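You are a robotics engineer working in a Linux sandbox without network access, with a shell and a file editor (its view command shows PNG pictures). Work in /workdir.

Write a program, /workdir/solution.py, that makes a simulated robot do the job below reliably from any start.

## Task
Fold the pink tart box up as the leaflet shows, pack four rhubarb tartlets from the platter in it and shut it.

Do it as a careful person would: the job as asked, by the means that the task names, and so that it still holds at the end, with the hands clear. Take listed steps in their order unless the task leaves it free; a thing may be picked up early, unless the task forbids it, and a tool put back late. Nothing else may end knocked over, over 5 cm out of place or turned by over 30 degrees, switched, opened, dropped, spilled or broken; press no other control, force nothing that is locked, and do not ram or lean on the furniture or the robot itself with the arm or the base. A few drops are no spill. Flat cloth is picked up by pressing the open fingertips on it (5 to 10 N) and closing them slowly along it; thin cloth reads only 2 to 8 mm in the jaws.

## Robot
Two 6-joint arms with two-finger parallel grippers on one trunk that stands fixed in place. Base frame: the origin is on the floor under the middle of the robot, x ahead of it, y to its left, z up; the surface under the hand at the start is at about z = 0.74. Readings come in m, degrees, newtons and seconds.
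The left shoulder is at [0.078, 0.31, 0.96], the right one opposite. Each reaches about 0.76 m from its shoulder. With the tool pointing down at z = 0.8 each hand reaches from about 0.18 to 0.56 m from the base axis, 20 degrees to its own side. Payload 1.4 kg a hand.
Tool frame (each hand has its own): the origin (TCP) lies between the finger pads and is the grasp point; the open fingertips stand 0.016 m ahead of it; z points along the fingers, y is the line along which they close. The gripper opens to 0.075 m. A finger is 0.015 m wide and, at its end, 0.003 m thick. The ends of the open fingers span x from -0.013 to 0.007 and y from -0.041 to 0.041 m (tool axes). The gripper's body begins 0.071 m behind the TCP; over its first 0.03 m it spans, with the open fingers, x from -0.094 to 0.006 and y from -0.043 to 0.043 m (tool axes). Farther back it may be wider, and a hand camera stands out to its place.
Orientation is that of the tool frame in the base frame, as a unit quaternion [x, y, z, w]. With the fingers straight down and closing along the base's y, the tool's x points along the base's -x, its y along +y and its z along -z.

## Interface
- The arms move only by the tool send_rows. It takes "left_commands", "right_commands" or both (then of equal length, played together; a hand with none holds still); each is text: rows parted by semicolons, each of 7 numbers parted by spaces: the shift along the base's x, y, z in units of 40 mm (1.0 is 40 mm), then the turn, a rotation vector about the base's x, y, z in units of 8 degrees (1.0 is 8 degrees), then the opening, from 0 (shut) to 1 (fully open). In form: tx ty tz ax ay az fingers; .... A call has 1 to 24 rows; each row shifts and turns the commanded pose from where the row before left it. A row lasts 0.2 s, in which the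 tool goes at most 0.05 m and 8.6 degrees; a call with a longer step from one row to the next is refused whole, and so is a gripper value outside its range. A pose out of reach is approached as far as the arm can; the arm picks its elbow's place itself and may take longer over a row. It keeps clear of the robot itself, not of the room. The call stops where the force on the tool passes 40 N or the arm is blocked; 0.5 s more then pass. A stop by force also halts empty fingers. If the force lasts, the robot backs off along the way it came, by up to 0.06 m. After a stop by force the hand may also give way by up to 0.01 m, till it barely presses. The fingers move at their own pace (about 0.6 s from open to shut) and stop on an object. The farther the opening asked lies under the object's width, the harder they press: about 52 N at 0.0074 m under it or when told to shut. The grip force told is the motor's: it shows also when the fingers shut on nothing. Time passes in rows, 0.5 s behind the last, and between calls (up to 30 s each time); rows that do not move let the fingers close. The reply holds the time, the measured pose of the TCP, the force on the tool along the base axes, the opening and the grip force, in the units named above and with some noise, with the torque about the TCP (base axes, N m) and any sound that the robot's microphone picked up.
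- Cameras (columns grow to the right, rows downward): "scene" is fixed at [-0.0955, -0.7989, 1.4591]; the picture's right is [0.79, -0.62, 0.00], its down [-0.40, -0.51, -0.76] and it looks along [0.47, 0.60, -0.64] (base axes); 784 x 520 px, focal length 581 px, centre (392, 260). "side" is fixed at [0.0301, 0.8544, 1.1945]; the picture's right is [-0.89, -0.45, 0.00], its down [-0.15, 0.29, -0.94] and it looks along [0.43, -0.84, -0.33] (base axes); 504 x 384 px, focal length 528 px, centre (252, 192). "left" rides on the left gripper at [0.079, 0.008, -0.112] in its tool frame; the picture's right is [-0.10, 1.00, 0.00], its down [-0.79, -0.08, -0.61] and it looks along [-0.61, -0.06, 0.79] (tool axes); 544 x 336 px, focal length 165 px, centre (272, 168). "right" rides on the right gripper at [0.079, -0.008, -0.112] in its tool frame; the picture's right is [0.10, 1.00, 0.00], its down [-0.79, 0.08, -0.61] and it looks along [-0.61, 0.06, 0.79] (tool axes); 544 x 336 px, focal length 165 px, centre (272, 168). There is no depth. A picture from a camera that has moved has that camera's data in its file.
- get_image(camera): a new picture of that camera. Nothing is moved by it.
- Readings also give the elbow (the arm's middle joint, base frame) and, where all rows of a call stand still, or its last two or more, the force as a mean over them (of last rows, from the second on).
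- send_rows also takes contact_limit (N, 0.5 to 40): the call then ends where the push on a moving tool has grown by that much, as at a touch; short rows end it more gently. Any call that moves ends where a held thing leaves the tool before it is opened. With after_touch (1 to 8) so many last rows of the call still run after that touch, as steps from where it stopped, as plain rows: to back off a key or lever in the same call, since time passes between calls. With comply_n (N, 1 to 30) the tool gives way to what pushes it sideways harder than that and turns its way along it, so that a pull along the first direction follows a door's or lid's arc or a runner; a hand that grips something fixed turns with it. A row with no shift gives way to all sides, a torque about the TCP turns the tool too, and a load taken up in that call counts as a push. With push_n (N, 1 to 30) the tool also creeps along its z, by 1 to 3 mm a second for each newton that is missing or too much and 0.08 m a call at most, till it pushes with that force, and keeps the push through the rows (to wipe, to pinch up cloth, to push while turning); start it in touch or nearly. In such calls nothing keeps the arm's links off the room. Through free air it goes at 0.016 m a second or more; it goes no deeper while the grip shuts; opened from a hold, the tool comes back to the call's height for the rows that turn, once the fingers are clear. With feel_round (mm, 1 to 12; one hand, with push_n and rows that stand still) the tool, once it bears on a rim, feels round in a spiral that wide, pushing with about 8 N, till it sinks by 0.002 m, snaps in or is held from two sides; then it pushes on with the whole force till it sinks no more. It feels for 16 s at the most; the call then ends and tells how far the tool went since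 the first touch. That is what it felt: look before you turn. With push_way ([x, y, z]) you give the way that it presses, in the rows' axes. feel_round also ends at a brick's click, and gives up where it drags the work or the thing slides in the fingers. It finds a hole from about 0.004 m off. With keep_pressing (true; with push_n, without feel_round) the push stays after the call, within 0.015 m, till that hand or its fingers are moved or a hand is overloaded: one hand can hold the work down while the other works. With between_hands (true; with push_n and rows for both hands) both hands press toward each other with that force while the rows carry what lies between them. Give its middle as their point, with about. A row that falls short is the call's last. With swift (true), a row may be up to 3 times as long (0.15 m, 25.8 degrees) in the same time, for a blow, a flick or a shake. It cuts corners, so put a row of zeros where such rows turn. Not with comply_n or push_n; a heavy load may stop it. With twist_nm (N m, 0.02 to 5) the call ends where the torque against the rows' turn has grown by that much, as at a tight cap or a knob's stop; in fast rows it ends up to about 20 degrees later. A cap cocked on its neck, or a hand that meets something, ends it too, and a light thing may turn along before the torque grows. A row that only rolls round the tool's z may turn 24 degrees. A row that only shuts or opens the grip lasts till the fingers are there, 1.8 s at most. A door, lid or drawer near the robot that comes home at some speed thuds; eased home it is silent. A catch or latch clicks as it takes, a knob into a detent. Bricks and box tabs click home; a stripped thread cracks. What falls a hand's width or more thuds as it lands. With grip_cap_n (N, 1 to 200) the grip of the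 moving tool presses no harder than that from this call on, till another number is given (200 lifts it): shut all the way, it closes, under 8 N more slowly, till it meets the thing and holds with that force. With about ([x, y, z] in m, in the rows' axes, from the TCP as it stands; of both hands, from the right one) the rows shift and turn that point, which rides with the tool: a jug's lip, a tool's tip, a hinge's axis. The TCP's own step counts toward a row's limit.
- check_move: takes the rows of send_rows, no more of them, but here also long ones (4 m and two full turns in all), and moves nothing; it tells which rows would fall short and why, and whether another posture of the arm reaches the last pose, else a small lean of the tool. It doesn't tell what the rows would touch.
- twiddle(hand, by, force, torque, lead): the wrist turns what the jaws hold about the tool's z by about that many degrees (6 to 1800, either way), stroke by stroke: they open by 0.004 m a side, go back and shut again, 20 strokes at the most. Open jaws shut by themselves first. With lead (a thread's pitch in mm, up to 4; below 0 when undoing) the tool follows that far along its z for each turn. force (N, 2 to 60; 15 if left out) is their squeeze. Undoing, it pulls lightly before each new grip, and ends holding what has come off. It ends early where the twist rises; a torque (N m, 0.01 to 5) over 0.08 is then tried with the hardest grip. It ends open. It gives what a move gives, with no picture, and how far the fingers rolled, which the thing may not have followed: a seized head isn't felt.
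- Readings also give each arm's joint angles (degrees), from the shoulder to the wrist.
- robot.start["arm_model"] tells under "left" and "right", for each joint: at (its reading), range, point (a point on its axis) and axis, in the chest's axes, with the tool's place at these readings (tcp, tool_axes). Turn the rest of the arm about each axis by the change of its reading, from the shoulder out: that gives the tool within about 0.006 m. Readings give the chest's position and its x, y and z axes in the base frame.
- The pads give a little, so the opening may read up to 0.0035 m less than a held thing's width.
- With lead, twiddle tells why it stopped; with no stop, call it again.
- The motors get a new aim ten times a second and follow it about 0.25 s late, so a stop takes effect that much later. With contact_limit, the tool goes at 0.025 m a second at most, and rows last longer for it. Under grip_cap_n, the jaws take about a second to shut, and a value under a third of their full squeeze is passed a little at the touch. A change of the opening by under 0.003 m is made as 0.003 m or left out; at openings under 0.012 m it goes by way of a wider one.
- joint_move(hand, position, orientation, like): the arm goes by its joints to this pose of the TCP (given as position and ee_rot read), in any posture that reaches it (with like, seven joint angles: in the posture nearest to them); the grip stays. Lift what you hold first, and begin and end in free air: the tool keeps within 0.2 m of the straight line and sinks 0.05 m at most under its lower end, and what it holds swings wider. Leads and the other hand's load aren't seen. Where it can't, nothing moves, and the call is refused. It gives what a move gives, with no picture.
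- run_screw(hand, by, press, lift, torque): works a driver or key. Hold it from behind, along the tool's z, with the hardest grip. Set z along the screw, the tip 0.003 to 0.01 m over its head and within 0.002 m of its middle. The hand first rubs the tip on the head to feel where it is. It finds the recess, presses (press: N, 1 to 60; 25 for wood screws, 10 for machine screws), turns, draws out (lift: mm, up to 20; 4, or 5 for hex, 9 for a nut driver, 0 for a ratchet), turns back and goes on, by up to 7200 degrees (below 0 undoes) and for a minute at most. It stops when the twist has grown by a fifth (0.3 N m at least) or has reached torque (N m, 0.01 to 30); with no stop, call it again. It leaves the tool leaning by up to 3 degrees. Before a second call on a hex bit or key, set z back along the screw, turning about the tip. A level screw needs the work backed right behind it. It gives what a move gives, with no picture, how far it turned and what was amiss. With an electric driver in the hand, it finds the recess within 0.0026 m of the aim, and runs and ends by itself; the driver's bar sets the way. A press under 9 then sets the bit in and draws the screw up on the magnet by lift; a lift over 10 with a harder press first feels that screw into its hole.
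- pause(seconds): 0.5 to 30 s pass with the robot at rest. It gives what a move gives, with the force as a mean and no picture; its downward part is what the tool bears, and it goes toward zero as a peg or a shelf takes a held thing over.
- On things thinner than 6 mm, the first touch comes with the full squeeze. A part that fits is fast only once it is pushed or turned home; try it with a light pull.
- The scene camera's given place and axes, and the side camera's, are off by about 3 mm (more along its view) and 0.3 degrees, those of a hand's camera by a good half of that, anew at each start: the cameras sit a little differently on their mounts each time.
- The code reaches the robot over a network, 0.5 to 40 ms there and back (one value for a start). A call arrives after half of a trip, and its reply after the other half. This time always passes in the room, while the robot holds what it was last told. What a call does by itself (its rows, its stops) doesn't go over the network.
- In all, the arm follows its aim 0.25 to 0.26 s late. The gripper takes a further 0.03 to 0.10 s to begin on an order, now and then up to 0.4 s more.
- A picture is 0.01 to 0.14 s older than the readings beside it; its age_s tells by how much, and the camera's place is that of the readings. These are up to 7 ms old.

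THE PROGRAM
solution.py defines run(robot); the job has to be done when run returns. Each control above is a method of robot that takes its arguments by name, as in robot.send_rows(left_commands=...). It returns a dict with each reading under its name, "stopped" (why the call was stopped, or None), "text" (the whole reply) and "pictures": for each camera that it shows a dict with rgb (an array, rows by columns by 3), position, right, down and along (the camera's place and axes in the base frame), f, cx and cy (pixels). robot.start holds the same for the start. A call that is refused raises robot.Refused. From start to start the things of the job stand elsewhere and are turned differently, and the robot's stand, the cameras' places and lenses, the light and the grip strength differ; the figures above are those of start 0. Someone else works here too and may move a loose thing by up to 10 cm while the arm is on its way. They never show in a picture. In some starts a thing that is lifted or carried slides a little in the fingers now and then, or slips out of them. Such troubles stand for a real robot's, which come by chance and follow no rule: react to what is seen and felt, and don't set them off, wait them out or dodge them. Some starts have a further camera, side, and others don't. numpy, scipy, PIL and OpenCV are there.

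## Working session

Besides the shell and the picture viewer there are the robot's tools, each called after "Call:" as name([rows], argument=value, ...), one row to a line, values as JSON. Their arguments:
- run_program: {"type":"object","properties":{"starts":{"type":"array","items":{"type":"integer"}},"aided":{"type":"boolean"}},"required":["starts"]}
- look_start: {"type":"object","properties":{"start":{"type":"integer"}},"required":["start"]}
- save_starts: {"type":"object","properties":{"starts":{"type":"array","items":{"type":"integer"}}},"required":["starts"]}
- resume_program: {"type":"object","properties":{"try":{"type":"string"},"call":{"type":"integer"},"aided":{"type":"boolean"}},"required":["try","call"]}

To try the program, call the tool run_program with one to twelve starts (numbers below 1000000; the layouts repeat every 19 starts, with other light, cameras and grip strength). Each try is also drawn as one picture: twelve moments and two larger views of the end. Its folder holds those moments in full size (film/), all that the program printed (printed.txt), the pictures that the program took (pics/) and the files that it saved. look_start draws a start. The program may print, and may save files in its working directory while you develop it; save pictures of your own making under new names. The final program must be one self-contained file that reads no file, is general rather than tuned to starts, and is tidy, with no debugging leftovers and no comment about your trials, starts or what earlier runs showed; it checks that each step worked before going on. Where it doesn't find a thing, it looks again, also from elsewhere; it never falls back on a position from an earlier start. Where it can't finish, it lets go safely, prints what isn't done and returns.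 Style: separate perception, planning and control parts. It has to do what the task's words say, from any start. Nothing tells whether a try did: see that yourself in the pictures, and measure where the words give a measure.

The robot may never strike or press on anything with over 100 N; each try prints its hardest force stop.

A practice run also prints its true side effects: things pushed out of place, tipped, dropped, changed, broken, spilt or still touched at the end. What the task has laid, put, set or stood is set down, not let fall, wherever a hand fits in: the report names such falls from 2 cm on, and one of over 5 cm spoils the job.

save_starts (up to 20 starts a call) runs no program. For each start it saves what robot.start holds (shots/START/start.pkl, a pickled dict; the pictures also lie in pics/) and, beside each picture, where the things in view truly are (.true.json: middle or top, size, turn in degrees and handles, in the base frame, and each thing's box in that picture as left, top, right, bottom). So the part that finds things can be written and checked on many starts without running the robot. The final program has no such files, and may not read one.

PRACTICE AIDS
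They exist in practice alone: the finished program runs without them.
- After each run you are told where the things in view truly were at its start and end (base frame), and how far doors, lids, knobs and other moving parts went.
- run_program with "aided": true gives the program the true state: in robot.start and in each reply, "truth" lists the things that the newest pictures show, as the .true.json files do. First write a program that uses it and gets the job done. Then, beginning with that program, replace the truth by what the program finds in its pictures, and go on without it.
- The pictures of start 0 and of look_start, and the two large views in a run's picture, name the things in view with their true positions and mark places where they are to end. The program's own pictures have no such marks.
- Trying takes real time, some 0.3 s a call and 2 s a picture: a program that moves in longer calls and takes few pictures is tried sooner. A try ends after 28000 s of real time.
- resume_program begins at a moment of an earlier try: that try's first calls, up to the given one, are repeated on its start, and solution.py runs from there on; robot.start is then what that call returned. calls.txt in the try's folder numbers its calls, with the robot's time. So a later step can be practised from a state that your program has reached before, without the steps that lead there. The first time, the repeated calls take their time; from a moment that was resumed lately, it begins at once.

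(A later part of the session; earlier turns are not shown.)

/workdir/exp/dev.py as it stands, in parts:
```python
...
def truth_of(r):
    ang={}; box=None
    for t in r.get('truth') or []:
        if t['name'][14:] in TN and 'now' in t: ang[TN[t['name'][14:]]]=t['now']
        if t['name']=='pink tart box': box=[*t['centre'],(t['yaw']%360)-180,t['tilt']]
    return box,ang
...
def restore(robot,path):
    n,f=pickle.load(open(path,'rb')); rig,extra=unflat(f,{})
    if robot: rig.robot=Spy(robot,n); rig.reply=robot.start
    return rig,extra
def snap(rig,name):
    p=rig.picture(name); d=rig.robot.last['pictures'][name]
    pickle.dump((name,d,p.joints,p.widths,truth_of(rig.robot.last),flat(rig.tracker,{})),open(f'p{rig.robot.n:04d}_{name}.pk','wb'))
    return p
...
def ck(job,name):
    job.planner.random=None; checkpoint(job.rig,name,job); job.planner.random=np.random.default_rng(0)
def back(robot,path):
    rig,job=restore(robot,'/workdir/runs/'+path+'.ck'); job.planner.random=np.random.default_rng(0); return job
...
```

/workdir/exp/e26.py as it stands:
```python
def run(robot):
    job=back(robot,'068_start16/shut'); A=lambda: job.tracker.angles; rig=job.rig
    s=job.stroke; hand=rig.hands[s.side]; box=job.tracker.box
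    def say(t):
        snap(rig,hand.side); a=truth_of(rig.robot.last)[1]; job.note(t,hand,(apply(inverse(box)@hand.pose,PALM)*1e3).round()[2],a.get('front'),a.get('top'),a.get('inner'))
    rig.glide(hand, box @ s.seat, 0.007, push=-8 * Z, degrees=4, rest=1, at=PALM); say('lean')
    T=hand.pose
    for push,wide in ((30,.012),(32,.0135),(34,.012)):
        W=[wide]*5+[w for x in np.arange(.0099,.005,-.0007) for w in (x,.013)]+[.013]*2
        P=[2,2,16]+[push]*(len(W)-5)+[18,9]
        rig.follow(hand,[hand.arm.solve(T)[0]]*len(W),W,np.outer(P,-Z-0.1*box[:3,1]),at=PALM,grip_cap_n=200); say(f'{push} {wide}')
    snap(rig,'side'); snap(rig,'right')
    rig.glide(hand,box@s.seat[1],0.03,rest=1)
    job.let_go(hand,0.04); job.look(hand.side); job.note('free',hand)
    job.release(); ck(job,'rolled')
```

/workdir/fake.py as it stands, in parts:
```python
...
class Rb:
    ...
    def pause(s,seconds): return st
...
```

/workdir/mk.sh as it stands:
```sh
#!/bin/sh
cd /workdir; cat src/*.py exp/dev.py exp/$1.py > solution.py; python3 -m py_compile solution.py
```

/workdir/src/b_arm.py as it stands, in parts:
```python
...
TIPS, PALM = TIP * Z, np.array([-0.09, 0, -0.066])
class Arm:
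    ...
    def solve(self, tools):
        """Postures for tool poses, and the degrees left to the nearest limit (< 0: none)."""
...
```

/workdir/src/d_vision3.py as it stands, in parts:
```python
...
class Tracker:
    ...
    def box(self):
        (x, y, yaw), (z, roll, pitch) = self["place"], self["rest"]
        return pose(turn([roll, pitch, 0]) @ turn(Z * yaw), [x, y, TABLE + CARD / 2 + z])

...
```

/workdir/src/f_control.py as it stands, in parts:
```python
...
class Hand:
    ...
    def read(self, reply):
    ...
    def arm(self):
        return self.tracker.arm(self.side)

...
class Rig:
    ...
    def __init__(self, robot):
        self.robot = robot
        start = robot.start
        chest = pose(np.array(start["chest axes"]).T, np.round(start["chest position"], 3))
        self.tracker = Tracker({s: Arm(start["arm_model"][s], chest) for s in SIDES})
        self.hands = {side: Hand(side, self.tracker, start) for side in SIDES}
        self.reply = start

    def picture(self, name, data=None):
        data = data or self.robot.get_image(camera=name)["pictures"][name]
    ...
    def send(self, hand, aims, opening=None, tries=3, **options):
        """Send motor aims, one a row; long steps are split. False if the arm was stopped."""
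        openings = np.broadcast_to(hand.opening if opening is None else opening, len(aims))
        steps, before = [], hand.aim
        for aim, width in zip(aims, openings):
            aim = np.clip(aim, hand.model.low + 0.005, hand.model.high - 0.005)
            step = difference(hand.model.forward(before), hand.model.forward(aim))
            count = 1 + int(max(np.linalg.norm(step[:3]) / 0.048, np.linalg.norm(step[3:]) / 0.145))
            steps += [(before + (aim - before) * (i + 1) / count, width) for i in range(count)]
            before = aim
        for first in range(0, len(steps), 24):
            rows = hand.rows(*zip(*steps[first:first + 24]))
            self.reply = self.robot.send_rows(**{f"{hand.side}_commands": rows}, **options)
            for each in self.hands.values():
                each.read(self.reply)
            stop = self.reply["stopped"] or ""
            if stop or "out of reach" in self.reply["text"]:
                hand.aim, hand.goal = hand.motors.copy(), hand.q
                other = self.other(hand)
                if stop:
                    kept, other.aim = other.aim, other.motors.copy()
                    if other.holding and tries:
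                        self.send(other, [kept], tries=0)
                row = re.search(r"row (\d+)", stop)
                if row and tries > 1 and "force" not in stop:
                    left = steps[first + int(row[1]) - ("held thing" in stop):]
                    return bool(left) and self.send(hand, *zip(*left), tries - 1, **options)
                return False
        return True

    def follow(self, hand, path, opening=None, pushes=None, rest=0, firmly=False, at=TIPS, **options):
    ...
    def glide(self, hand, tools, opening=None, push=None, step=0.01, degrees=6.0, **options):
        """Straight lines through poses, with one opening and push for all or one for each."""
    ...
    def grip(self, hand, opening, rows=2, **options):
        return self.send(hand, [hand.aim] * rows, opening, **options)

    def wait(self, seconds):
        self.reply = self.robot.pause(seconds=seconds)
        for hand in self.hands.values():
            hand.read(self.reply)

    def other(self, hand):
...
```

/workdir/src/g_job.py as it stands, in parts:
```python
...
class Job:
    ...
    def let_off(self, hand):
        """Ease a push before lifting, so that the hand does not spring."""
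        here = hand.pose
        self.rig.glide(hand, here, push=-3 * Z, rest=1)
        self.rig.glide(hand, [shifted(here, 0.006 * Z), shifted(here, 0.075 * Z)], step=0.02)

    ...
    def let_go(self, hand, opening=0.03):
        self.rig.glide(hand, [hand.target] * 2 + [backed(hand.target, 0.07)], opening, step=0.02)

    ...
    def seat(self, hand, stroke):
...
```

```bash
cd /workdir; cat src/d_vision.py src/d_vision2.py src/d_vision3.py; cat fake.py vp.py
```

```text
# =====================================================================================
# Perception
# =====================================================================================

TABLE = 0.74


class Picture:
    """An image with its pinhole camera; `frame` is the camera's pose in the base frame."""

    def __init__(self, data):
        self.rgb = np.asarray(data["rgb"])
        axes = np.array([data["right"], data["down"], data["along"]], float).T
        self.frame = pose(Rotation.from_matrix(axes).as_matrix(), data["position"])
        self.focal = data["f"]
        self.centre = np.array([data["cx"], data["cy"]], float)
        smooth = cv2.GaussianBlur(self.rgb.astype(np.float32), (0, 0), 0.7)
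        red, green, blue = np.moveaxis(smooth, -1, 0)
        self.grey = smooth.mean(-1)
        self.magenta = 0.42 * red + 0.58 * blue - green
        self.pink = self.magenta / (self.grey + 25)

    def project(self, points, frame=None):
        local = apply(inverse(self.frame if frame is None else frame), points)
        return self.centre + self.focal * local[..., :2] / np.maximum(local[..., 2:], 1e-3)

    def rays(self, pixels, frame=None):
        local = (np.asarray(pixels) - self.centre) / self.focal
        local = np.concatenate([local, np.ones_like(local[..., :1])], -1)
        return local @ (self.frame if frame is None else frame)[:3, :3].T

    def shows(self, pixels, border=2):
        height, width = self.grey.shape
        return ((pixels >= border) & (pixels <= (width - 1 - border, height - 1 - border))).all(-1)


def sample(image, pixels):
    pixels = np.asarray(pixels, np.float32)
    grid = pixels if pixels.ndim == 3 else pixels[None]
    values = cv2.remap(image, grid, None, cv2.INTER_LINEAR, borderMode=cv2.BORDER_REPLICATE)
    return values if pixels.ndim == 3 else values[0]


def cast(frames, origin, rays):
    """Index of the first panel on each ray (-1 for none) and its depth."""
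    depth, hit = np.full(len(rays), np.inf), np.full(len(rays), -1)
    for index, name in enumerate(NAMES):
        start, way = apply(inverse(frames[name]), origin), rays @ frames[name][:3, :3]
        t = (np.sign(start[2]) * CARD / 2 - start[2]) / (way[:, 2] + 1e-12)
        found = (t > 0) & (t < depth) & (PANELS[name].outside_by(start + t[:, None] * way) < 0)
        depth[found], hit[found] = t[found], index
    return hit, depth


def rim_samples(spacing=0.005):
    """Points along the outline of each panel with their outward normals (flat blank)."""
    result = {}
    for name, panel in PANELS.items():
        points, normals = [], []
        for corner, edge, normal in zip(panel.outline, panel.edges, panel.normals):
            count = max(1, int(np.linalg.norm(edge) / spacing))
            points += [corner + edge * (i + 0.5) / count for i in range(count)]
            normals += [normal] * count
        points, normals = np.array(points), np.array(normals)
        beyond = points + 0.0003 * normals
        crease = np.any([p.outside_by(beyond) < 0 for p in PANELS.values()], 0)
        result[name] = points, normals, crease
    return result


RIMS = rim_samples()
CARRIES = np.array([[crease in lineage(name) for crease in NAMES] for name in NAMES])


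class Edges:
    """The edges of the box that a camera (pose in the box frame) should see."""

    def __init__(self, picture, camera, angles):
        self.picture, self.camera = picture, camera
        self.frames = panel_frames(angles)
        eye = camera[:3, 3]
        parts = []
        for index, name in enumerate(NAMES):
            frame = self.frames[name]
            points, normals, crease = RIMS[name]
            face = np.sign(apply(inverse(frame), eye)[2])
            points = apply(frame, points + face * CARD / 2 * Z)
            parts.append((points, normals @ frame[:3, :3].T, np.cross(Z, normals) @ frame[:3, :3].T,
                          crease, np.full(len(points), index)))
        points, outward, along, crease, panel = map(np.concatenate, zip(*parts))
        pixels = picture.project(points, camera)
        across = unit((picture.project(points + 1e-4 * along, camera) - pixels)[:, ::-1] * (1, -1))
        spread = ((picture.project(points + 1e-3 * outward, camera) - pixels) * across).sum(1)
        across *= np.sign(spread)[:, None]
        depth = (points - eye) @ camera[:3, 2]
        inside, _ = cast(self.frames, eye, picture.rays(pixels - 1.5 * across, camera))
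        close, close_depth = cast(self.frames, eye, picture.rays(pixels + 1.5 * across, camera))
        beyond, _ = cast(self.frames, eye, picture.rays(pixels + 5 * across, camera))
        seen = picture.shows(pixels, 4) & (depth > 0.03) & (inside == panel)
        seen &= close_depth > depth - 0.004
        self.points, self.pixels, self.across = points[seen], pixels[seen], across[seen]
        self.panel, self.crease, self.outward = panel[seen], crease[seen], outward[seen]
        self.outline = ((close < 0) & (beyond < 0))[seen]

    def match(self, reach):
        """How many pixels outward each edge is seen, and whether it is seen at all."""
        steps = np.arange(-reach - 3, reach + 3.01, 0.5)
        line = self.pixels[:, None] + steps[:, None] * self.across[:, None]
        pink = sample(self.picture.pink, line)
        drop = pink[:, 4:-8] - pink[:, 8:-4]
        fits = (pink[:, :-12] > 0.1) & (pink[:, :-12] < 0.32) & (pink[:, 12:] < -0.02)
        fits &= self.picture.shows(line[:, 6:-6])
        score = drop * fits * (1 - 0.5 * (steps[6:-6] / reach) ** 2)
        best = np.clip(score.argmax(1), 1, drop.shape[1] - 2)
        rows = np.arange(len(best))
        a, b, c = (drop[rows, best + k] for k in (-1, 0, 1))
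        fine = np.clip(0.5 * (a - c) / np.minimum(a - 2 * b + c, -1e-6), -1, 1)
        return steps[6:-6][best] + 0.5 * fine, (score[rows, best] > 0.04) & self.outline

    def slopes(self):
        """Pixels outward for a twist of the box (m, rad) and for each crease (rad)."""
        rotation = self.camera[:3, :3]
        local = (self.points - self.camera[:3, 3]) @ rotation
        gradient = np.c_[self.across, -(self.across * local[:, :2]).sum(1) / local[:, 2]]
        gradient = (gradient * self.picture.focal / local[:, 2:]) @ rotation.T
        twist = np.c_[gradient, np.cross(self.points, gradient)]
        screws = []
        for name in NAMES:
            axis = self.frames[name][:3, :3] @ PANELS[name].axis
            screws.append(np.r_[np.cross(apply(self.frames[name], PANELS[name].pivot), axis), axis])
        return twist, twist @ np.array(screws).T * CARRIES[self.panel]


SIDES = ("left", "right")


def camera_mount(side):
    """Nominal pose of a hand camera in its tool frame."""
    s = 1 if side == "left" else -1
    axes = [[-0.0974 * s, 0.9953, 0], [-0.787, -0.077 * s, -0.6121], [-0.6092, -0.0597 * s, 0.7908]]
    return pose(Rotation.from_matrix(np.array(axes).T).as_matrix(), [0.079, 0.0077 * s, -0.112])


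def twist_map(axes, centre):
    """Twists about the origin for shifts along, and turns about, `axes` at `centre`."""
    return np.block([[axes, np.cross(centre, axes.T).T], [np.zeros((3, 3)), axes]])


class Tracker:
    """A Kalman filter over the box (place, creases) and the errors of arms and cameras."""
    PASSING = np.radians([0.1, 0.1, 0.1, 0.15, 0.15, 0.15])
    RESTING = np.array([0.0003, 0.002, 0.002])

    def __init__(self, arms):
        self.arms = arms
        rad = np.radians
        blocks = {"place": (0, [0.1, 0.1, 0.5]), "rest": (0, self.RESTING),
                  "creases": (0, np.full(len(NAMES), 1e-3))}
        for side in SIDES:
            blocks[side, "foot"] = 0, [0.02, 0.006, 0.008, *rad([0.7, 0.9, 0.2])]
            blocks[side, "zero"] = 0, rad([0.5, 0.9, 0.9, 3.5, 1.5, 2.5])
            blocks[side, "play"] = -rad([0.17, 0.11, 0.05, 0.1, 0.09, 0.02]), rad([0.04] * 6)
            blocks[side, "sag"] = rad([0, 0.06, 0.04, 0.5, 0.7, 0]), rad([0.03] * 3 + [0.25] * 3)
            blocks[side, "passing"] = 0, self.PASSING
            blocks[side, "mount"] = 0, [0.0013] * 3 + [0.0025] * 3
        for camera in ("scene", "side"):
            blocks[camera, "mount"] = 0, [0.003, 0.003, 0.006] + [0.005] * 3
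        self.at, mean, spread = {}, [], []
        for key, (value, sigma) in blocks.items():
            self.at[key] = np.arange(len(mean), len(mean) + len(sigma))
            mean += list(np.broadcast_to(value, len(sigma)))
            spread += list(sigma)
        self.state, self.covariance = np.array(mean, float), np.diag(np.square(spread))
        for side in SIDES:
            self.bound_tool_error(side)

    def bound_tool_error(self, side):
        """Whatever the joints' errors, the tool is read to within a centimetre or so."""
        tool, slope = self.tool(side, np.radians([0, 25, 100, 55, 90, 0]), np.zeros(6))
        slope = (twist_map(np.eye(3), -tool[:3, 3]) @ slope)[:3]
        cross = self.covariance @ slope.T
        self.covariance -= cross @ np.linalg.solve(slope @ cross + 0.008 ** 2 * np.eye(3), cross.T)

    def __getitem__(self, key):
        return self.state[self.at[key]]

    @property
    def box(self):
        (x, y, yaw), (z, roll, pitch) = self["place"], self["rest"]
        return pose(turn([roll, pitch, 0]) @ turn(Z * yaw), [x, y, TABLE + CARD / 2 + z])

    @property
    def angles(self):
        return dict(zip(NAMES, np.degrees(self["creases"])))

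    def reset(self, index, value, sigma):
        self.state[index] = value
        self.covariance[index, :] = self.covariance[:, index] = 0
        self.covariance[index, index] = np.square(sigma)

    def expect_box(self, place=None, shift=0.003):
        """The box may have moved by about `shift`, from where it was or from `place`."""
        index = self.at["place"]
        if place is not None:
            self.state[index] = place
        self.covariance[index, index] += np.square([shift, shift, 8 * shift])
        self.reset(self.at["rest"], 0, self.RESTING)

    def expect_crease(self, name, degrees=None, sigma=10):
        degrees = self.angles[name] if degrees is None else degrees
        self.reset(self.at["creases"][NAMES.index(name)], np.radians(degrees), np.radians(sigma))

    def crease_sigma(self, name):
        index = self.at["creases"][NAMES.index(name)]
        return np.degrees(np.sqrt(self.covariance[index, index]))

    def arm_moved(self, side, change):
        """What a picture told about an arm's passing error fades as the arm moves."""
        index = self.at[side, "passing"]
        keep = np.exp(-np.abs(change).max() / np.radians(25))
        self.state[index] *= keep
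        self.covariance[index, :] *= keep
        self.covariance[:, index] *= keep
        self.covariance[index, index] += (1 - keep ** 2) * self.PASSING ** 2

    def joint_error(self, side, q, direction):
        """True joint angles less the motors' readings."""
        return (self[side, "zero"] + self[side, "passing"] + self[side, "play"] * direction
                + self[side, "sag"] * self.arms[side].weight_torques(q))

    def arm(self, side):
        """An arm as it truly stands."""
        foot, arm = self[side, "foot"], self.arms[side]
        centre = arm.points[0]
        motion = pose(turn(foot[3:]), centre + foot[:3]) @ pose(None, -centre)
        return arm.displaced(motion, self[side, "zero"])

    def tool(self, side, q, direction):
        """A tool's true pose for motor readings, and its twist for each entry of the state."""
        arm, slope = self.arm(side), np.zeros((6, len(self.state)))
        tool, jac = arm.jacobian(q + self.joint_error(side, q, direction))
        jac = twist_map(np.eye(3), tool[:3, 3]) @ jac
        slope[:, self.at[side, "foot"]] = twist_map(np.eye(3), arm.points[0])
        slope[:, self.at[side, "zero"]] = slope[:, self.at[side, "passing"]] = jac
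        slope[:, self.at[side, "play"]] = jac * direction
        slope[:, self.at[side, "sag"]] = jac * arm.weight_torques(q)
        return tool, slope

    def camera(self, picture):
        """A picture's true camera pose, and its twist for each entry of the state."""
        name, frame, slope = picture.name, picture.frame, np.zeros((6, len(self.state)))
        if name in SIDES:
            tool, slope = self.tool(name, *picture.joints[name])
            frame = tool @ camera_mount(name)
        mount = self[name, "mount"]
        frame = frame @ pose(turn(mount[3:]), mount[:3])
        slope[:, self.at[name, "mount"]] = twist_map(frame[:3, :3], frame[:3, 3])
        return frame, slope

    def view(self, picture):
        """The camera in the box frame, and the box's apparent twist for each entry."""
        frame, slope = self.camera(picture)
        box = self.box
        own = twist_map(np.eye(3), box[:3, 3])
        slope = -slope
        slope[:, self.at["place"]], slope[:, self.at["rest"]] = own[:, [0, 1, 5]], own[:, 2:5]
        back = inverse(box)
        return back @ frame, twist_map(back[:3, :3], back[:3, 3]) @ slope

    def update(self, pictures, reaches=(16, 10, 6, 4, 3, 2), start=None):
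        """Fit the model's edges to the pictures. Returns the share of edges that fit."""
        prior, information = self.state.copy(), np.linalg.inv(self.covariance)
        if start is not None:
            self.state = start.copy()
        for reach in reaches:
            slopes, offsets, expected = [], [], 0
            for picture in pictures:
                camera, slope = self.view(picture)
                edges = Edges(picture, camera, self.angles)
                if len(edges.pixels) == 0:
                    continue
                offset, found = edges.match(reach)
                twist, creases = edges.slopes()
                slope = twist @ slope
                slope[:, self.at["creases"]] = creases
                slopes.append(slope[found])
                offsets.append(offset[found])
                expected += edges.outline.sum()
            if not slopes:
                self.state = prior
                return 0.0
            slope, offset = np.vstack(slopes), np.concatenate(offsets)
            step = np.zeros(len(prior))
            for scale in (2, 3, 4, 4):
                weight = 1 / (1 + ((offset - slope @ step) * scale / reach) ** 2) / (0.7 * reach)
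                normal = information + (slope.T * weight) @ slope
                step = np.linalg.solve(
                    normal, (slope.T * weight) @ offset + information @ (prior - self.state))
            self.state = self.state + step
        self.covariance = np.linalg.inv(normal)
        return (np.abs(offset - slope @ step) < 1).sum() / max(expected, 1)


# dry run of solution.py on an ideal robot, to catch plain errors
import sys,pickle,numpy as np,os,time
os.makedirs('/tmp/fk',exist_ok=True); os.chdir('/tmp/fk')
G={}; exec(compile(open('/workdir/solution.py').read(),'/workdir/solution.py','exec'),G)
st=pickle.load(open(f'/workdir/shots/{sys.argv[1] if len(sys.argv)>1 else 16}/start.pkl','rb'))
def send(self,hand,aims,opening=None,**o):
    hand.aim=aims[-1]; hand.motors=aims[-1]-np.where(hand.lead>0,*hand.friction)*hand.lead
    if opening is not None: hand.opening=float(np.ravel(opening)[-1]); hand.width=max(hand.opening,.002)
    self.robot.n+=1; self.robot.t+=.2*len(aims)+.5
    return True
_a=G['Hand'].aims; G['Hand'].aims=lambda s,p,*f:_a(s,p)
G['Rig'].send=send; G['Rig'].wait=lambda s,t:setattr(s.robot,'t',s.robot.t+t); G['Job'].look=lambda *a,**k:True
class Rb:
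    start=st; Refused=Exception
    def get_image(s,camera): return {'pictures':st['pictures']}
    def pause(s,seconds): return st
t=time.time(); G['run'](Rb()); print('cpu',round(time.time()-t,1))
import sys,glob,re
from PIL import Image
d=sorted(glob.glob(f'/workdir/runs/{int(sys.argv[1].split("_")[0]):03d}_start'+(sys.argv[1].split("_")[1] if '_' in sys.argv[1] else '*')))[0]
fs=sorted(glob.glob(d+'/p0*.pk'))
if len(sys.argv)>2:
    want=set()
    for a in sys.argv[2:]:
        a=a.split('-'); want|=set(range(int(a[0]),int(a[-1])+1))
    fs=[f for f in fs if int(re.search(r'p(\d+)_',f.split('/')[-1]).group(1)) in want]
import pickle,numpy as np,cv2
ims=[]
for f in fs:
    name,dd=pickle.load(open(f,'rb'))[:2]; im=dd['rgb']
    if name in('left','right'): im=im[::-1,::-1]
    im=(255*(im/255)**0.75).astype('u1')
    sc=min(600/im.shape[1],380/im.shape[0]); im=cv2.resize(im,None,fx=sc,fy=sc,interpolation=cv2.INTER_CUBIC)
    cv2.putText(im,f.split('/')[-1][1:-3],(5,18),0,.6,(255,255,0),2); ims.append(im)
cols=3 if len(ims)!=4 else 2; cols=min(cols,len(ims)); W=np.zeros((380*((len(ims)+cols-1)//cols),600*cols,3),'u1')
for k,i in enumerate(ims): W[k//cols*380:k//cols*380+i.shape[0],k%cols*600:k%cols*600+i.shape[1]]=i
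Image.fromarray(W).save('/workdir/v/a.png')
```

```bash
cd /workdir; sed -i "s/rig.glide(hand,hand.pose,0.03,rest=1)/rig.glide(hand,box@s.seat[1],0.03,rest=1)/" exp/e26.py; ./mk.sh e26; python3 fake.py 2>&1 | tail -8
```

```text
331 lean -51,89,15 t0.2 w7.0 F1,1,11 g0 b 52.0 None None None
333 30 0.012 -49,91,14 t0.3 w13.0 F1,1,11 g0 b 51.0 None None None
335 32 0.0135 -49,91,14 t0.3 w13.0 F1,1,11 g0 b 51.0 None None None
337 34 0.012 -49,91,14 t0.3 w13.0 F1,1,11 g0 b 51.0 None None None
341 free -29,90,80 t0.2 w40.0 F1,1,11 g0 b
CHECKPOINT rolled call 343 t 23.8
cpu 0.1
```

Call:
resume_program(try="runs/068_start16", call=329, aided=true)

```text
start 16: the program ran to its end; ended at 646 s after 21 calls; force stops 0; side effects: none; picture: runs/069_start16/film.png
truly, at the start (base frame, m): pink tart box middle [0.365, -0.046, 0.741], turned -169.0 degrees; rhubarb tartlet middle [0.386, 0.232, 0.76], turned -79.0 degrees; pink tart box inside top [0.365, -0.047, 0.743], turned -169.0 degrees; rhubarb tartlet middle [0.37, 0.319, 0.76], turned -42.0 degrees; rhubarb tartlet middle [0.294, 0.215, 0.76], turned -5.0 degrees; rhubarb tartlet middle [0.278, 0.302, 0.76], turned 32.0 degrees; pink tart box right front ear middle [0.233, 0.049, 0.741], turned to -0.0 degrees (shut 90.0, open 0.0); pink tart box front wall middle [0.343, 0.069, 0.741], turned to -0.0 degrees (shut 90.0, open 0.0); pink tart box wall top middle [0.338, 0.097, 0.741], turned to -0.0 degrees (shut 90.0, open 0.0); pink tart box inner wall middle [0.333, 0.124, 0.741], turned to 0.0 degrees (shut 90.0, open 0.0); pink tart box right side middle [0.255, -0.066, 0.741], turned to 0.0 degrees (shut 90.0, open 0.0); platter middle [0.332, 0.267, 0.744], turned 101.0 degrees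; pink tart box left front ear middle [0.453, 0.09, 0.741], turned to -0.0 degrees (shut 90.0, open 0.0); pink tart box left side middle [0.474, -0.025, 0.741], turned to 0.0 degrees (shut 90.0, open 0.0); pink tart box right back ear middle [0.276, -0.18, 0.741], turned to 0.0 degrees (shut 90.0, open 0.0); pink tart box back wall middle [0.386, -0.161, 0.741], turned to -0.0 degrees (shut 90.0, open 0.0)
truly, at the end (base frame, m): pink tart box middle [0.403, -0.162, 0.742], turned -162.0 degrees; rhubarb tartlet middle [0.386, 0.232, 0.76], turned -79.0 degrees; pink tart box inside top [0.404, -0.164, 0.743], turned -162.0 degrees; rhubarb tartlet middle [0.37, 0.319, 0.76], turned -42.0 degrees; rhubarb tartlet middle [0.294, 0.215, 0.76], turned -5.0 degrees; rhubarb tartlet middle [0.278, 0.302, 0.76], turned 32.0 degrees; pink tart box inner wall middle [0.373, -0.068, 0.795], turned to 71.6 degrees (shut 90.0, open 0.0); pink tart box wall top middle [0.366, -0.046, 0.784], turned to 38.4 degrees (shut 90.0, open 0.0); pink tart box right front ear middle [0.316, -0.094, 0.771], turned to 82.8 degrees (shut 90.0, open 0.0); pink tart box front wall middle [0.37, -0.06, 0.761], turned to 51.6 degrees (shut 90.0, open 0.0); pink tart box left front ear middle [0.435, -0.057, 0.771], turned to 84.6 degrees (shut 90.0, open 0.0); pink tart box right back ear middle [0.371, -0.269, 0.771], turned to 82.0 degrees (shut 90.0, open 0.0); pink tart box right side middle [0.317, -0.19, 0.766], turned to 80.7 degrees (shut 90.0, open 0.0); pink tart box left back ear middle [0.493, -0.233, 0.771], turned to 77.4 degrees (shut 90.0, open 0.0); pink tart box back wall middle [0.439, -0.274, 0.742], turned to 0.0 degrees (shut 90.0, open 0.0); pink tart box left side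 middle [0.49, -0.135, 0.766], turned to 80.0 degrees (shut 90.0, open 0.0)
truly, parts that move: pink tart box right front ear turns from 90 (shut) to 0 (open) degrees: -0 at the start, -0 to 90.2 on the way, 82.8 at the end; pink tart box front wall turns from 90 (shut) to 0 (open) degrees: -0 at the start, -0 to 90.7 on the way, 51.6 at the end; pink tart box wall top turns from 90 (shut) to 0 (open) degrees: -0 at the start, -0 to 69.7 on the way, 38.4 at the end; pink tart box inner wall turns from 90 (shut) to 0 (open) degrees: 0 at the start, 0 to 139.8 on the way, 71.6 at the end; pink tart box right side turns from 90 (shut) to 0 (open) degrees: 0 at the start, 0 to 92 on the way, 80.7 at the end; pink tart box left front ear turns from 90 (shut) to 0 (open) degrees: -0 at the start, -0 to 90.2 on the way, 84.6 at the end; pink tart box left side turns from 90 (shut) to 0 (open) degrees: 0 at the start, 0 to 92 on the way, 80 at the end; pink tart box right back ear turns from 90 (shut) to 0 (open) degrees: 0 at the start, 0 to 84.4 on the way, 82 at the end
331 lean -47,79,15 t-0.6 w8.4 F-2,1,7 g42 b-2,-3,3 in=122 top=58 57.0 90.6 57.6 121.7
334 30 0.012 -47,78,13 t-1.0 w13.3 F-2,1,8 g0 b-1,-3,3 in=109 top=69 55.0 89.9 69.4 109.3
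   ! 335 stopped row 24 (left hand): the arm was blocked (hand on something o
338 32 0.0135 -48,74,14 t-1.7 w12.8 F0,1,10 g1 b-1,-4,3 in=113 top=60 55.0 89.9 60.5 113.2
   ! 339 stopped row 24 (left hand): the arm was blocked (hand on something o
342 34 0.012 -49,75,13 t-1.6 w13.3 F-4,4,9 g2 b-1,-3,3 in=110 top=63 54.0 89.7 63.1 110.5
L0.1 347 free -23,63,66 t-6.2 w40.3 F-4,3,1 g0 b-5,0,0 in=79 top=43 fr=56
L0.5 CHECKPOINT rolled call 350 t 646.2
```

```bash
cd /workdir; grep -h "top=69\|top=68\|top=70" runs/06*/printed.txt | head; cat > exp/e26.py <<'E'
def run(robot):
    job=back(robot,'068_start16/shut'); A=lambda: job.tracker.angles; rig=job.rig
    s=job.stroke; hand=rig.hands[s.side]; box=job.tracker.box
    def say(t):
        snap(rig,hand.side); a=truth_of(rig.robot.last)[1]
        f,tp,i=np.radians(np.cumsum([a.get(k,0) for k in('front','top','inner')]))
        tab=91.6+50.2*np.exp(1j*f)+6.9*np.exp(1j*tp)+50.8*np.exp(1j*i)
        job.note(t,hand,a.get('front'),a.get('top'),a.get('inner'),np.round(tab,2))
    rig.glide(hand, box @ s.seat, 0.007, push=-8 * Z, degrees=4, rest=1, at=PALM); say('lean')
    T=hand.pose
    def go(W,P): rig.follow(hand,[hand.arm.solve(T)[0]]*len(W),W,np.outer(P,-Z-0.1*box[:3,1]),at=PALM,grip_cap_n=200)
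    push,wide=30,.012
    W=[wide]*5+[w for x in np.arange(.0099,.005,-.0007) for w in (x,.013)]+[.013]*2
    go(W,[2,2,16]+[push]*(len(W)-5)+[18,9]); say('first'); job.T=T; ck(job,'floor')
    for w in (.0105,.01,.0095,.009,.0085,.008):
        go([.014]*2+[w]*3,[9]*5); say(f'{w}')
        go([w]*8,[16,24,32,32,32,32,20,9]); say(f' push')
E
./mk.sh e26; python3 fake.py 2>&1 | tail -3
```

```text
339 30 0.009 53,82,27 t1.2 w9.6 F0,2,3 g7 b1,-3,-1 top=69 in=109 56.0 11 626.1
335 pressed -46,78,15 t-1.7 w9.6 F-4,4,4 g3 b-1,-3,3 in=111 top=69 [66. 81. 55.]
334 30 0.012 -47,78,13 t-1.0 w13.3 F-2,1,8 g0 b-1,-3,3 in=109 top=69 55.0 89.9 69.4 109.3
355 0.008 -49,91,14 t0.3 w8.0 F1,1,11 g0 b None None None (199.5+0j)
357  push -49,91,14 t0.3 w8.0 F1,1,11 g0 b None None None (199.5+0j)
cpu 0.2
```

Call:
resume_program(try="runs/068_start16", call=329, aided=true)

```text
start 16: the program ran to its end; ended at 650 s after 31 calls; force stops 0; side effects: pie box front is still touched; pie box inner is still touched; pie box right back ear is still touched; pie box left back ear is still touched; pie box roll is still touched; picture: runs/070_start16/film.png
truly, at the start (base frame, m): pink tart box middle [0.365, -0.046, 0.741], turned -169.0 degrees; rhubarb tartlet middle [0.386, 0.232, 0.76], turned -79.0 degrees; pink tart box inside top [0.365, -0.047, 0.743], turned -169.0 degrees; rhubarb tartlet middle [0.37, 0.319, 0.76], turned -42.0 degrees; rhubarb tartlet middle [0.294, 0.215, 0.76], turned -5.0 degrees; rhubarb tartlet middle [0.278, 0.302, 0.76], turned 32.0 degrees; pink tart box right front ear middle [0.233, 0.049, 0.741], turned to -0.0 degrees (shut 90.0, open 0.0); pink tart box front wall middle [0.343, 0.069, 0.741], turned to -0.0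 degrees (shut 90.0, open 0.0); pink tart box wall top middle [0.338, 0.097, 0.741], turned to -0.0 degrees (shut 90.0, open 0.0); pink tart box inner wall middle [0.333, 0.124, 0.741], turned to 0.0 degrees (shut 90.0, open 0.0); pink tart box right side middle [0.255, -0.066, 0.741], turned to 0.0 degrees (shut 90.0, open 0.0); platter middle [0.332, 0.267, 0.744], turned 101.0 degrees; pink tart box left front ear middle [0.453, 0.09, 0.741], turned to -0.0 degrees (shut 90.0, open 0.0); pink tart box left side middle [0.474, -0.025, 0.741], turned to 0.0 degrees (shut 90.0, open 0.0); pink tart box right back ear middle [0.276, -0.18, 0.741], turned to 0.0 degrees (shut 90.0, open 0.0); pink tart box back wall middle [0.386, -0.161, 0.741], turned to -0.0 degrees (shut 90.0, open 0.0)
truly, at the end (base frame, m): pink tart box middle [0.403, -0.163, 0.741], turned -162.0 degrees; rhubarb tartlet middle [0.386, 0.232, 0.76], turned -79.0 degrees; pink tart box inside top [0.403, -0.165, 0.743], turned -162.0 degrees; rhubarb tartlet middle [0.37, 0.319, 0.76], turned -42.0 degrees; rhubarb tartlet middle [0.294, 0.215, 0.76], turned -5.0 degrees; rhubarb tartlet middle [0.278, 0.302, 0.76], turned 32.0 degrees; pink tart box inner wall middle [0.376, -0.082, 0.769], turned to 111.6 degrees (shut 90.0, open 0.0); pink tart box front wall middle [0.374, -0.076, 0.767], turned to 90.0 degrees (shut 90.0, open 0.0); pink tart box wall top middle [0.375, -0.08, 0.793], turned to 68.3 degrees (shut 90.0, open 0.0); pink tart box back wall middle [0.439, -0.274, 0.741], turned to 0.0 degrees (shut 90.0, open 0.0); pink tart box left back ear middle [0.487, -0.234, 0.766], turned to 78.4 degrees (shut 90.0, open 0.0); pink tart box right back ear middle [0.376, -0.268,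 0.766], turned to 83.9 degrees (shut 90.0, open 0.0); pink tart box right side middle [0.321, -0.19, 0.767], turned to 91.8 degrees (shut 90.0, open 0.0); pink tart box left side middle [0.484, -0.137, 0.767], turned to 91.8 degrees (shut 90.0, open 0.0); pink tart box lid middle [0.474, -0.38, 0.741], turned to -0.0 degrees (shut 90.0, open 0.0); pink tart box left lid wing middle [0.553, -0.358, 0.761], turned to 90.0 degrees (shut 90.0, open 0.0)
truly, parts that move: pink tart box right front ear turns from 90 (shut) to 0 (open) degrees: -0 at the start, -0 to -0 on the way, -0 at the end; pink tart box front wall turns from 90 (shut) to 0 (open) degrees: -0 at the start, -0 to 90.7 on the way, 90 at the end; pink tart box wall top turns from 90 (shut) to 0 (open) degrees: -0 at the start, -0 to 69.9 on the way, 68.3 at the end; pink tart box inner wall turns from 90 (shut) to 0 (open) degrees: 0 at the start, 0 to 124.3 on the way, 111.6 at the end; pink tart box right side turns from 90 (shut) to 0 (open) degrees: 0 at the start, 0 to 91.9 on the way, 91.8 at the end; pink tart box left front ear turns from 90 (shut) to 0 (open) degrees: -0 at the start, -0 to -0 on the way, -0 at the end; pink tart box left side turns from 90 (shut) to 0 (open) degrees: 0 at the start, 0 to 91.9 on the way, 91.8 at the end; pink tart box right back ear turns from 90 (shut) to 0 (open) degrees: 0 at the start, 0 to 84.3 on the way, 83.9 at the end
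331 lean -47,79,15 t-0.6 w8.4 F-3,2,7 g42 b-2,-3,3 in=122 top=58 90.6 57.5 121.8 (85.13+3.04j)
334 first -48,79,12 t-0.8 w13.0 F-2,2,8 g0 b-1,-3,3 in=109 top=69 89.9 69.4 109.3 (83.99+1.85j)
CHECKPOINT floor call 334 t 620.0
336 0.0105 -48,79,12 t-0.9 w9.3 F-1,1,9 g18 b-1,-3,3 in=111 90.0 69.1 110.9 (85.15+1.86j)
338  push -48,77,13 t-1.0 w10.4 F-4,4,7 g1 b-1,-3,3 in=109 89.9 69.7 109.0 (83.98+1.82j)
340 0.01 -48,76,13 t-1.0 w10.4 F0,0,9 g1 b-1,-3,3 89.9 69.2 109.3 (83.82+1.88j)
342  push -50,79,10 t-0.6 w8.7 F-3,3,7 g59 b-1,-3,3 89.9 69.9 110.2 (85.21+1.78j)
344 0.0095 -49,77,12 t-0.9 w10.1 F4,-4,11 g5 b-1,-3,3 89.9 68.7 109.7 (83.76+1.94j)
346  push -51,79,11 t-0.9 w9.9 F-3,2,8 g5 b-1,-3,3 89.9 69.5 109.5 (84.25+1.84j)
   ! 347 stopped row 5 (left hand): the held thing left the tool; the command
350 0.009 -50,78,13 t-0.7 w8.4 F0,0,8 g59 b-1,-3,3 in=111 90.0 69.2 110.9 (85.24+1.85j)
352  push -49,77,12 t-0.7 w8.4 F-3,1,8 g59 b-1,-3,3 90.0 69.2 110.9 (85.24+1.85j)
354 0.0085 -49,77,13 t-0.8 w8.7 F1,1,8 g32 b-1,-3,3 FB=78 90.0 68.4 111.6 (85.18+1.94j)
356  push -49,76,13 t-0.9 w8.7 F1,-2,11 g33 b-1,-3,3 90.0 68.4 111.6 (85.18+1.94j)
358 0.008 -50,78,12 t-0.6 w9.3 F-1,2,8 g11 b-1,-3,3 90.1 68.2 111.8 (85.19+1.95j)
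360  push -51,79,11 t-0.6 w9.3 F-3,3,6 g11 b-1,-3,3 90.0 68.3 111.6 (85.1+1.95j)
```

```bash
cd /workdir; python3 - <<'E'
import json,glob
seen={}
for f in glob.glob('shots/*/pics/*.true.json')+glob.glob('shots/*/*.true.json'):
    d=json.load(open(f)); d=d if isinstance(d,list) else d.get('things',d)
    for t in d:
        seen.setdefault(t['name'],set()).add(str(t.get('size')))
for k,v in seen.items(): print(k,list(v)[:3])
E
cat > exp/e27.py <<'E'
def run(robot):
    job=back(robot,'070_start16/floor'); A=lambda: job.tracker.angles; rig=job.rig
    s=job.stroke; hand=rig.hands[s.side]; box=job.tracker.box; T=job.T
    def say(t):
        snap(rig,hand.side); a=truth_of(rig.robot.last)[1]
        f,tp,i=np.radians(np.cumsum([a.get(k,0) for k in('front','top','inner')]))
        tab=91.6+50.2*np.exp(1j*f)+6.9*np.exp(1j*tp)+50.8*np.exp(1j*i)
        job.note(t,hand,a.get('near'),a.get('far'),a.get('top'),a.get('inner'),np.round(tab,2))
    def go(W,P): rig.follow(hand,[hand.arm.solve(T)[0]]*len(W),W,np.outer(P,-Z-0.1*box[:3,1]),at=PALM,grip_cap_n=200)
    other=rig.other(hand); job.let_off(other); other.holding=None; say('off'); snap(rig,'right')
    for w in (.013,.01,.009,.008):
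        go([.014]*2+[w]*3,[9]*5); say(f'{w}')
        go([w]*8,[16,24,32,32,32,32,20,9]); say(f' push')
    snap(rig,'right'); snap(rig,'side')
E
./mk.sh e27; python3 fake.py 2>&1 | tail -3
```

```text
pink tart box ['[0.173, 0.183, 0.003]']
rhubarb tartlet ['[0.055, 0.055, 0.024]']
pink tart box inside ['[0.146, 0.146]']
pink tart box right side ['None']
pink tart box right back ear ['None']
pink tart box right front ear ['None']
pink tart box back wall ['None']
pink tart box right lid wing ['None']
pink tart box inner wall ['None']
pink tart box wall top ['None']
pink tart box front wall ['None']
pink tart box lid ['None']
platter ['[0.17, 0.18, 0.008]']
gift crate ['[0.266, 0.266, 0.04]']
pink tart box left front ear ['None']
pink tart box left side ['None']
pink tart box left back ear ['None']
352 0.008 -48,78,15 t-0.8 w8.0 F-2,2,8 g0 b None None None None (199.5+0j)
354  push -48,78,15 t-0.8 w8.0 F-2,2,8 g0 b None None None None (199.5+0j)
cpu 0.1
```

Call:
resume_program(try="runs/070_start16", call=334, aided=true)

```text
start 16: the program ran to its end; ended at 641 s after 24 calls; force stops 0; side effects: pie box front is still touched; pie box inner is still touched; pie box roll is still touched; picture: runs/071_start16/film.png
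truly, at the start (base frame, m): pink tart box middle [0.365, -0.046, 0.741], turned -169.0 degrees; rhubarb tartlet middle [0.386, 0.232, 0.76], turned -79.0 degrees; pink tart box inside top [0.365, -0.047, 0.743], turned -169.0 degrees; rhubarb tartlet middle [0.37, 0.319, 0.76], turned -42.0 degrees; rhubarb tartlet middle [0.294, 0.215, 0.76], turned -5.0 degrees; rhubarb tartlet middle [0.278, 0.302, 0.76], turned 32.0 degrees; pink tart box right front ear middle [0.233, 0.049, 0.741], turned to -0.0 degrees (shut 90.0, open 0.0); pink tart box front wall middle [0.343, 0.069, 0.741], turned to -0.0 degrees (shut 90.0, open 0.0); pink tart box wall top middle [0.338, 0.097, 0.741], turned to -0.0 degrees (shut 90.0, open 0.0); pink tart box inner wall middle [0.333, 0.124, 0.741], turned to 0.0 degrees (shut 90.0, open 0.0); pink tart box right side middle [0.255, -0.066, 0.741], turned to 0.0 degrees (shut 90.0, open 0.0); platter middle [0.332, 0.267, 0.744], turned 101.0 degrees; pink tart box left front ear middle [0.453, 0.09, 0.741], turned to -0.0 degrees (shut 90.0, open 0.0); pink tart box left side middle [0.474, -0.025, 0.741], turned to 0.0 degrees (shut 90.0, open 0.0); pink tart box right back ear middle [0.276, -0.18, 0.741], turned to 0.0 degrees (shut 90.0, open 0.0); pink tart box back wall middle [0.386, -0.161, 0.741], turned to -0.0 degrees (shut 90.0, open 0.0)
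truly, at the end (base frame, m): pink tart box middle [0.405, -0.166, 0.744], turned -162.0 degrees; rhubarb tartlet middle [0.386, 0.232, 0.76], turned -79.0 degrees; pink tart box inside top [0.405, -0.168, 0.745], turned -162.0 degrees; rhubarb tartlet middle [0.37, 0.319, 0.76], turned -42.0 degrees; rhubarb tartlet middle [0.294, 0.215, 0.76], turned -5.0 degrees; rhubarb tartlet middle [0.278, 0.302, 0.76], turned 32.0 degrees; pink tart box inner wall middle [0.378, -0.085, 0.768], turned to 99.2 degrees (shut 90.0, open 0.0); pink tart box front wall middle [0.376, -0.079, 0.767], turned to 89.6 degrees (shut 90.0, open 0.0); pink tart box wall top middle [0.376, -0.081, 0.792], turned to 81.2 degrees (shut 90.0, open 0.0); pink tart box right side middle [0.322, -0.193, 0.769], turned to 88.9 degrees (shut 90.0, open 0.0); pink tart box right back ear middle [0.377, -0.272, 0.772], turned to 81.8 degrees (shut 90.0, open 0.0); pink tart box left back ear middle [0.49, -0.236, 0.772], turned to 77.6 degrees (shut 90.0, open 0.0); pink tart box back wall middle [0.441, -0.277, 0.746], turned to -2.0 degrees (shut 90.0, open 0.0); pink tart box left side middle [0.487, -0.138, 0.769], turned to 88.9 degrees (shut 90.0, open 0.0); pink tart box lid middle [0.476, -0.383, 0.744], turned to -0.9 degrees (shut 90.0, open 0.0); pink tart box right lid wing middle [0.4, -0.412, 0.763], turned to 91.1 degrees (shut 90.0, open 0.0)
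truly, parts that move: pink tart box right front ear turns from 90 (shut) to 0 (open) degrees: -0 at the start, -0 to -0 on the way, -0 at the end; pink tart box front wall turns from 90 (shut) to 0 (open) degrees: -0 at the start, -0 to 90.7 on the way, 89.6 at the end; pink tart box wall top turns from 90 (shut) to 0 (open) degrees: -0 at the start, -0 to 82.8 on the way, 81.2 at the end; pink tart box inner wall turns from 90 (shut) to 0 (open) degrees: 0 at the start, 0 to 124.3 on the way, 99.2 at the end; pink tart box right side turns from 90 (shut) to 0 (open) degrees: 0 at the start, 0 to 91.9 on the way, 88.9 at the end; pink tart box left front ear turns from 90 (shut) to 0 (open) degrees: -0 at the start, -0 to -0 on the way, -0 at the end; pink tart box left side turns from 90 (shut) to 0 (open) degrees: 0 at the start, 0 to 91.9 on the way, 88.9 at the end; pink tart box right back ear turns from 90 (shut) to 0 (open) degrees: 0 at the start, 0 to 84.3 on the way, 81.8 at the end
337 off -48,79,12 t-0.8 w13.0 F-2,3,8 g0 b-1,-3,3 FB=78 NB=82 91.7 91.7 69.1 109.4 (83.83+1.89j)
340 0.013 -48,79,12 t-0.8 w13.0 F-2,2,8 g0 b-2,-3,3 91.7 91.7 68.9 109.4 (83.66+1.92j)
342  push -48,79,12 t-0.8 w13.0 F-1,1,10 g0 b-2,-3,3 91.6 91.6 69.5 108.7 (83.55+1.87j)
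344 0.01 -49,80,12 t-0.5 w10.1 F-2,3,7 g4 b-2,-3,3 N=88 F=88 88.3 88.3 68.4 110.1 (83.86+1.97j)
   ! 345 stopped row 8 (left hand): the held thing left the tool; the command
   ! 345 heard click, click
347  push -49,79,12 t-1.3 w9.9 F-4,5,6 g3 b-1,-4,2 in=97 top=83 88.8 88.8 82.6 97.3 (84.67+0.35j)
   ! 348 stopped row 5 (left hand): the held thing left the tool; the command
350 0.009 -48,77,12 t-1.4 w8.7 F0,1,8 g60 b-1,-4,3 bk=-2 88.8 88.8 82.2 98.3 (85.21+0.38j)
352  push -49,79,10 t-1.0 w8.7 F-4,4,7 g59 b-2,-5,3 88.8 88.8 82.3 98.2 (85.21+0.37j)
354 0.008 -48,75,11 t-1.6 w9.3 F-1,0,8 g12 b0,-6,3 in=99 88.9 88.9 81.2 99.2 (85.14+0.5j)
356  push -49,77,9 t-1.5 w9.3 F-4,3,6 g12 b0,-6,3 tilt2 88.9 88.9 81.2 99.2 (85.14+0.5j)
```

```bash
cd /workdir; python3 - <<'E'
import re
s=open('src/f_control.py').read()
s=s.replace("""        self.reply = start

    def picture""","""        self.reply, self.heard = start, ""

    def take(self, reply):
        self.reply = reply
        self.heard += reply.get("heard") or ""
        for hand in self.hands.values():
            hand.read(reply)

    def picture""")
s=s.replace("""            self.reply = self.robot.send_rows(**{f"{hand.side}_commands": rows}, **options)
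            for each in self.hands.values():
                each.read(self.reply)
""","""            self.take(self.robot.send_rows(**{f"{hand.side}_commands": rows}, **options))
""")
s=s.replace("""        self.reply = self.robot.pause(seconds=seconds)
        for hand in self.hands.values():
            hand.read(self.reply)
""","""        self.take(self.robot.pause(seconds=seconds))
""")
open('src/f_control.py','w').write(s)
s=open('exp/dev.py').read()
s=s.replace("rig.reply=robot.start\n","rig.reply=robot.start; rig.heard=''\n")
open('exp/dev.py','w').write(s)
E
cat > exp/e27.py <<'E'
def run(robot):
    job=back(robot,'068_start16/shut'); A=lambda: job.tracker.angles; rig=job.rig
    s=job.stroke; hand=rig.hands[s.side]; box=job.tracker.box
    def say(t):
        snap(rig,hand.side); a=truth_of(rig.robot.last)[1]
        f,tp,i=np.radians(np.cumsum([a.get(k,0) for k in('front','top','inner')]))
        tab=91.6+50.2*np.exp(1j*f)+6.9*np.exp(1j*tp)+50.8*np.exp(1j*i)
        job.note(t,hand,a.get('near'),a.get('top'),np.round(tab,1))
    def go(W,P,cap): rig.follow(hand,[hand.arm.solve(T)[0]]*len(P),W,np.outer(P,-Z-0.1*box[:3,1]),at=PALM,grip_cap_n=cap)
    say('shut')
    other=rig.other(hand); job.let_off(other); other.holding=None; say('off')
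    rig.grip(hand,0.0,grip_cap_n=5); say('light')
    rig.glide(hand, box @ s.seat, push=-6 * Z, degrees=4, rest=1, at=PALM); say('lean')
    T=hand.pose
    for f in (10,14,18,22,26,30,34):
        go(0,[f/2,f,f,f,f,f/2+3,6],5); say(f'{f}')
        if 'click' in rig.heard: break
    rig.glide(hand,box@s.seat[1],0.03,rest=1,grip_cap_n=200); say('open')
    job.let_go(hand,0.04); job.look(hand.side); say('free'); job.look('right'); snap(rig,'side'); ck(job,'rolled')
E
./mk.sh e27; python3 fake.py 2>&1 | tail -3
```

```text
355 free -29,90,80 t0.2 w40.0 F1,1,11 g0 b None None (199.5+0j)
CHECKPOINT rolled call 356 t 22.700000000000003
cpu 0.2
```

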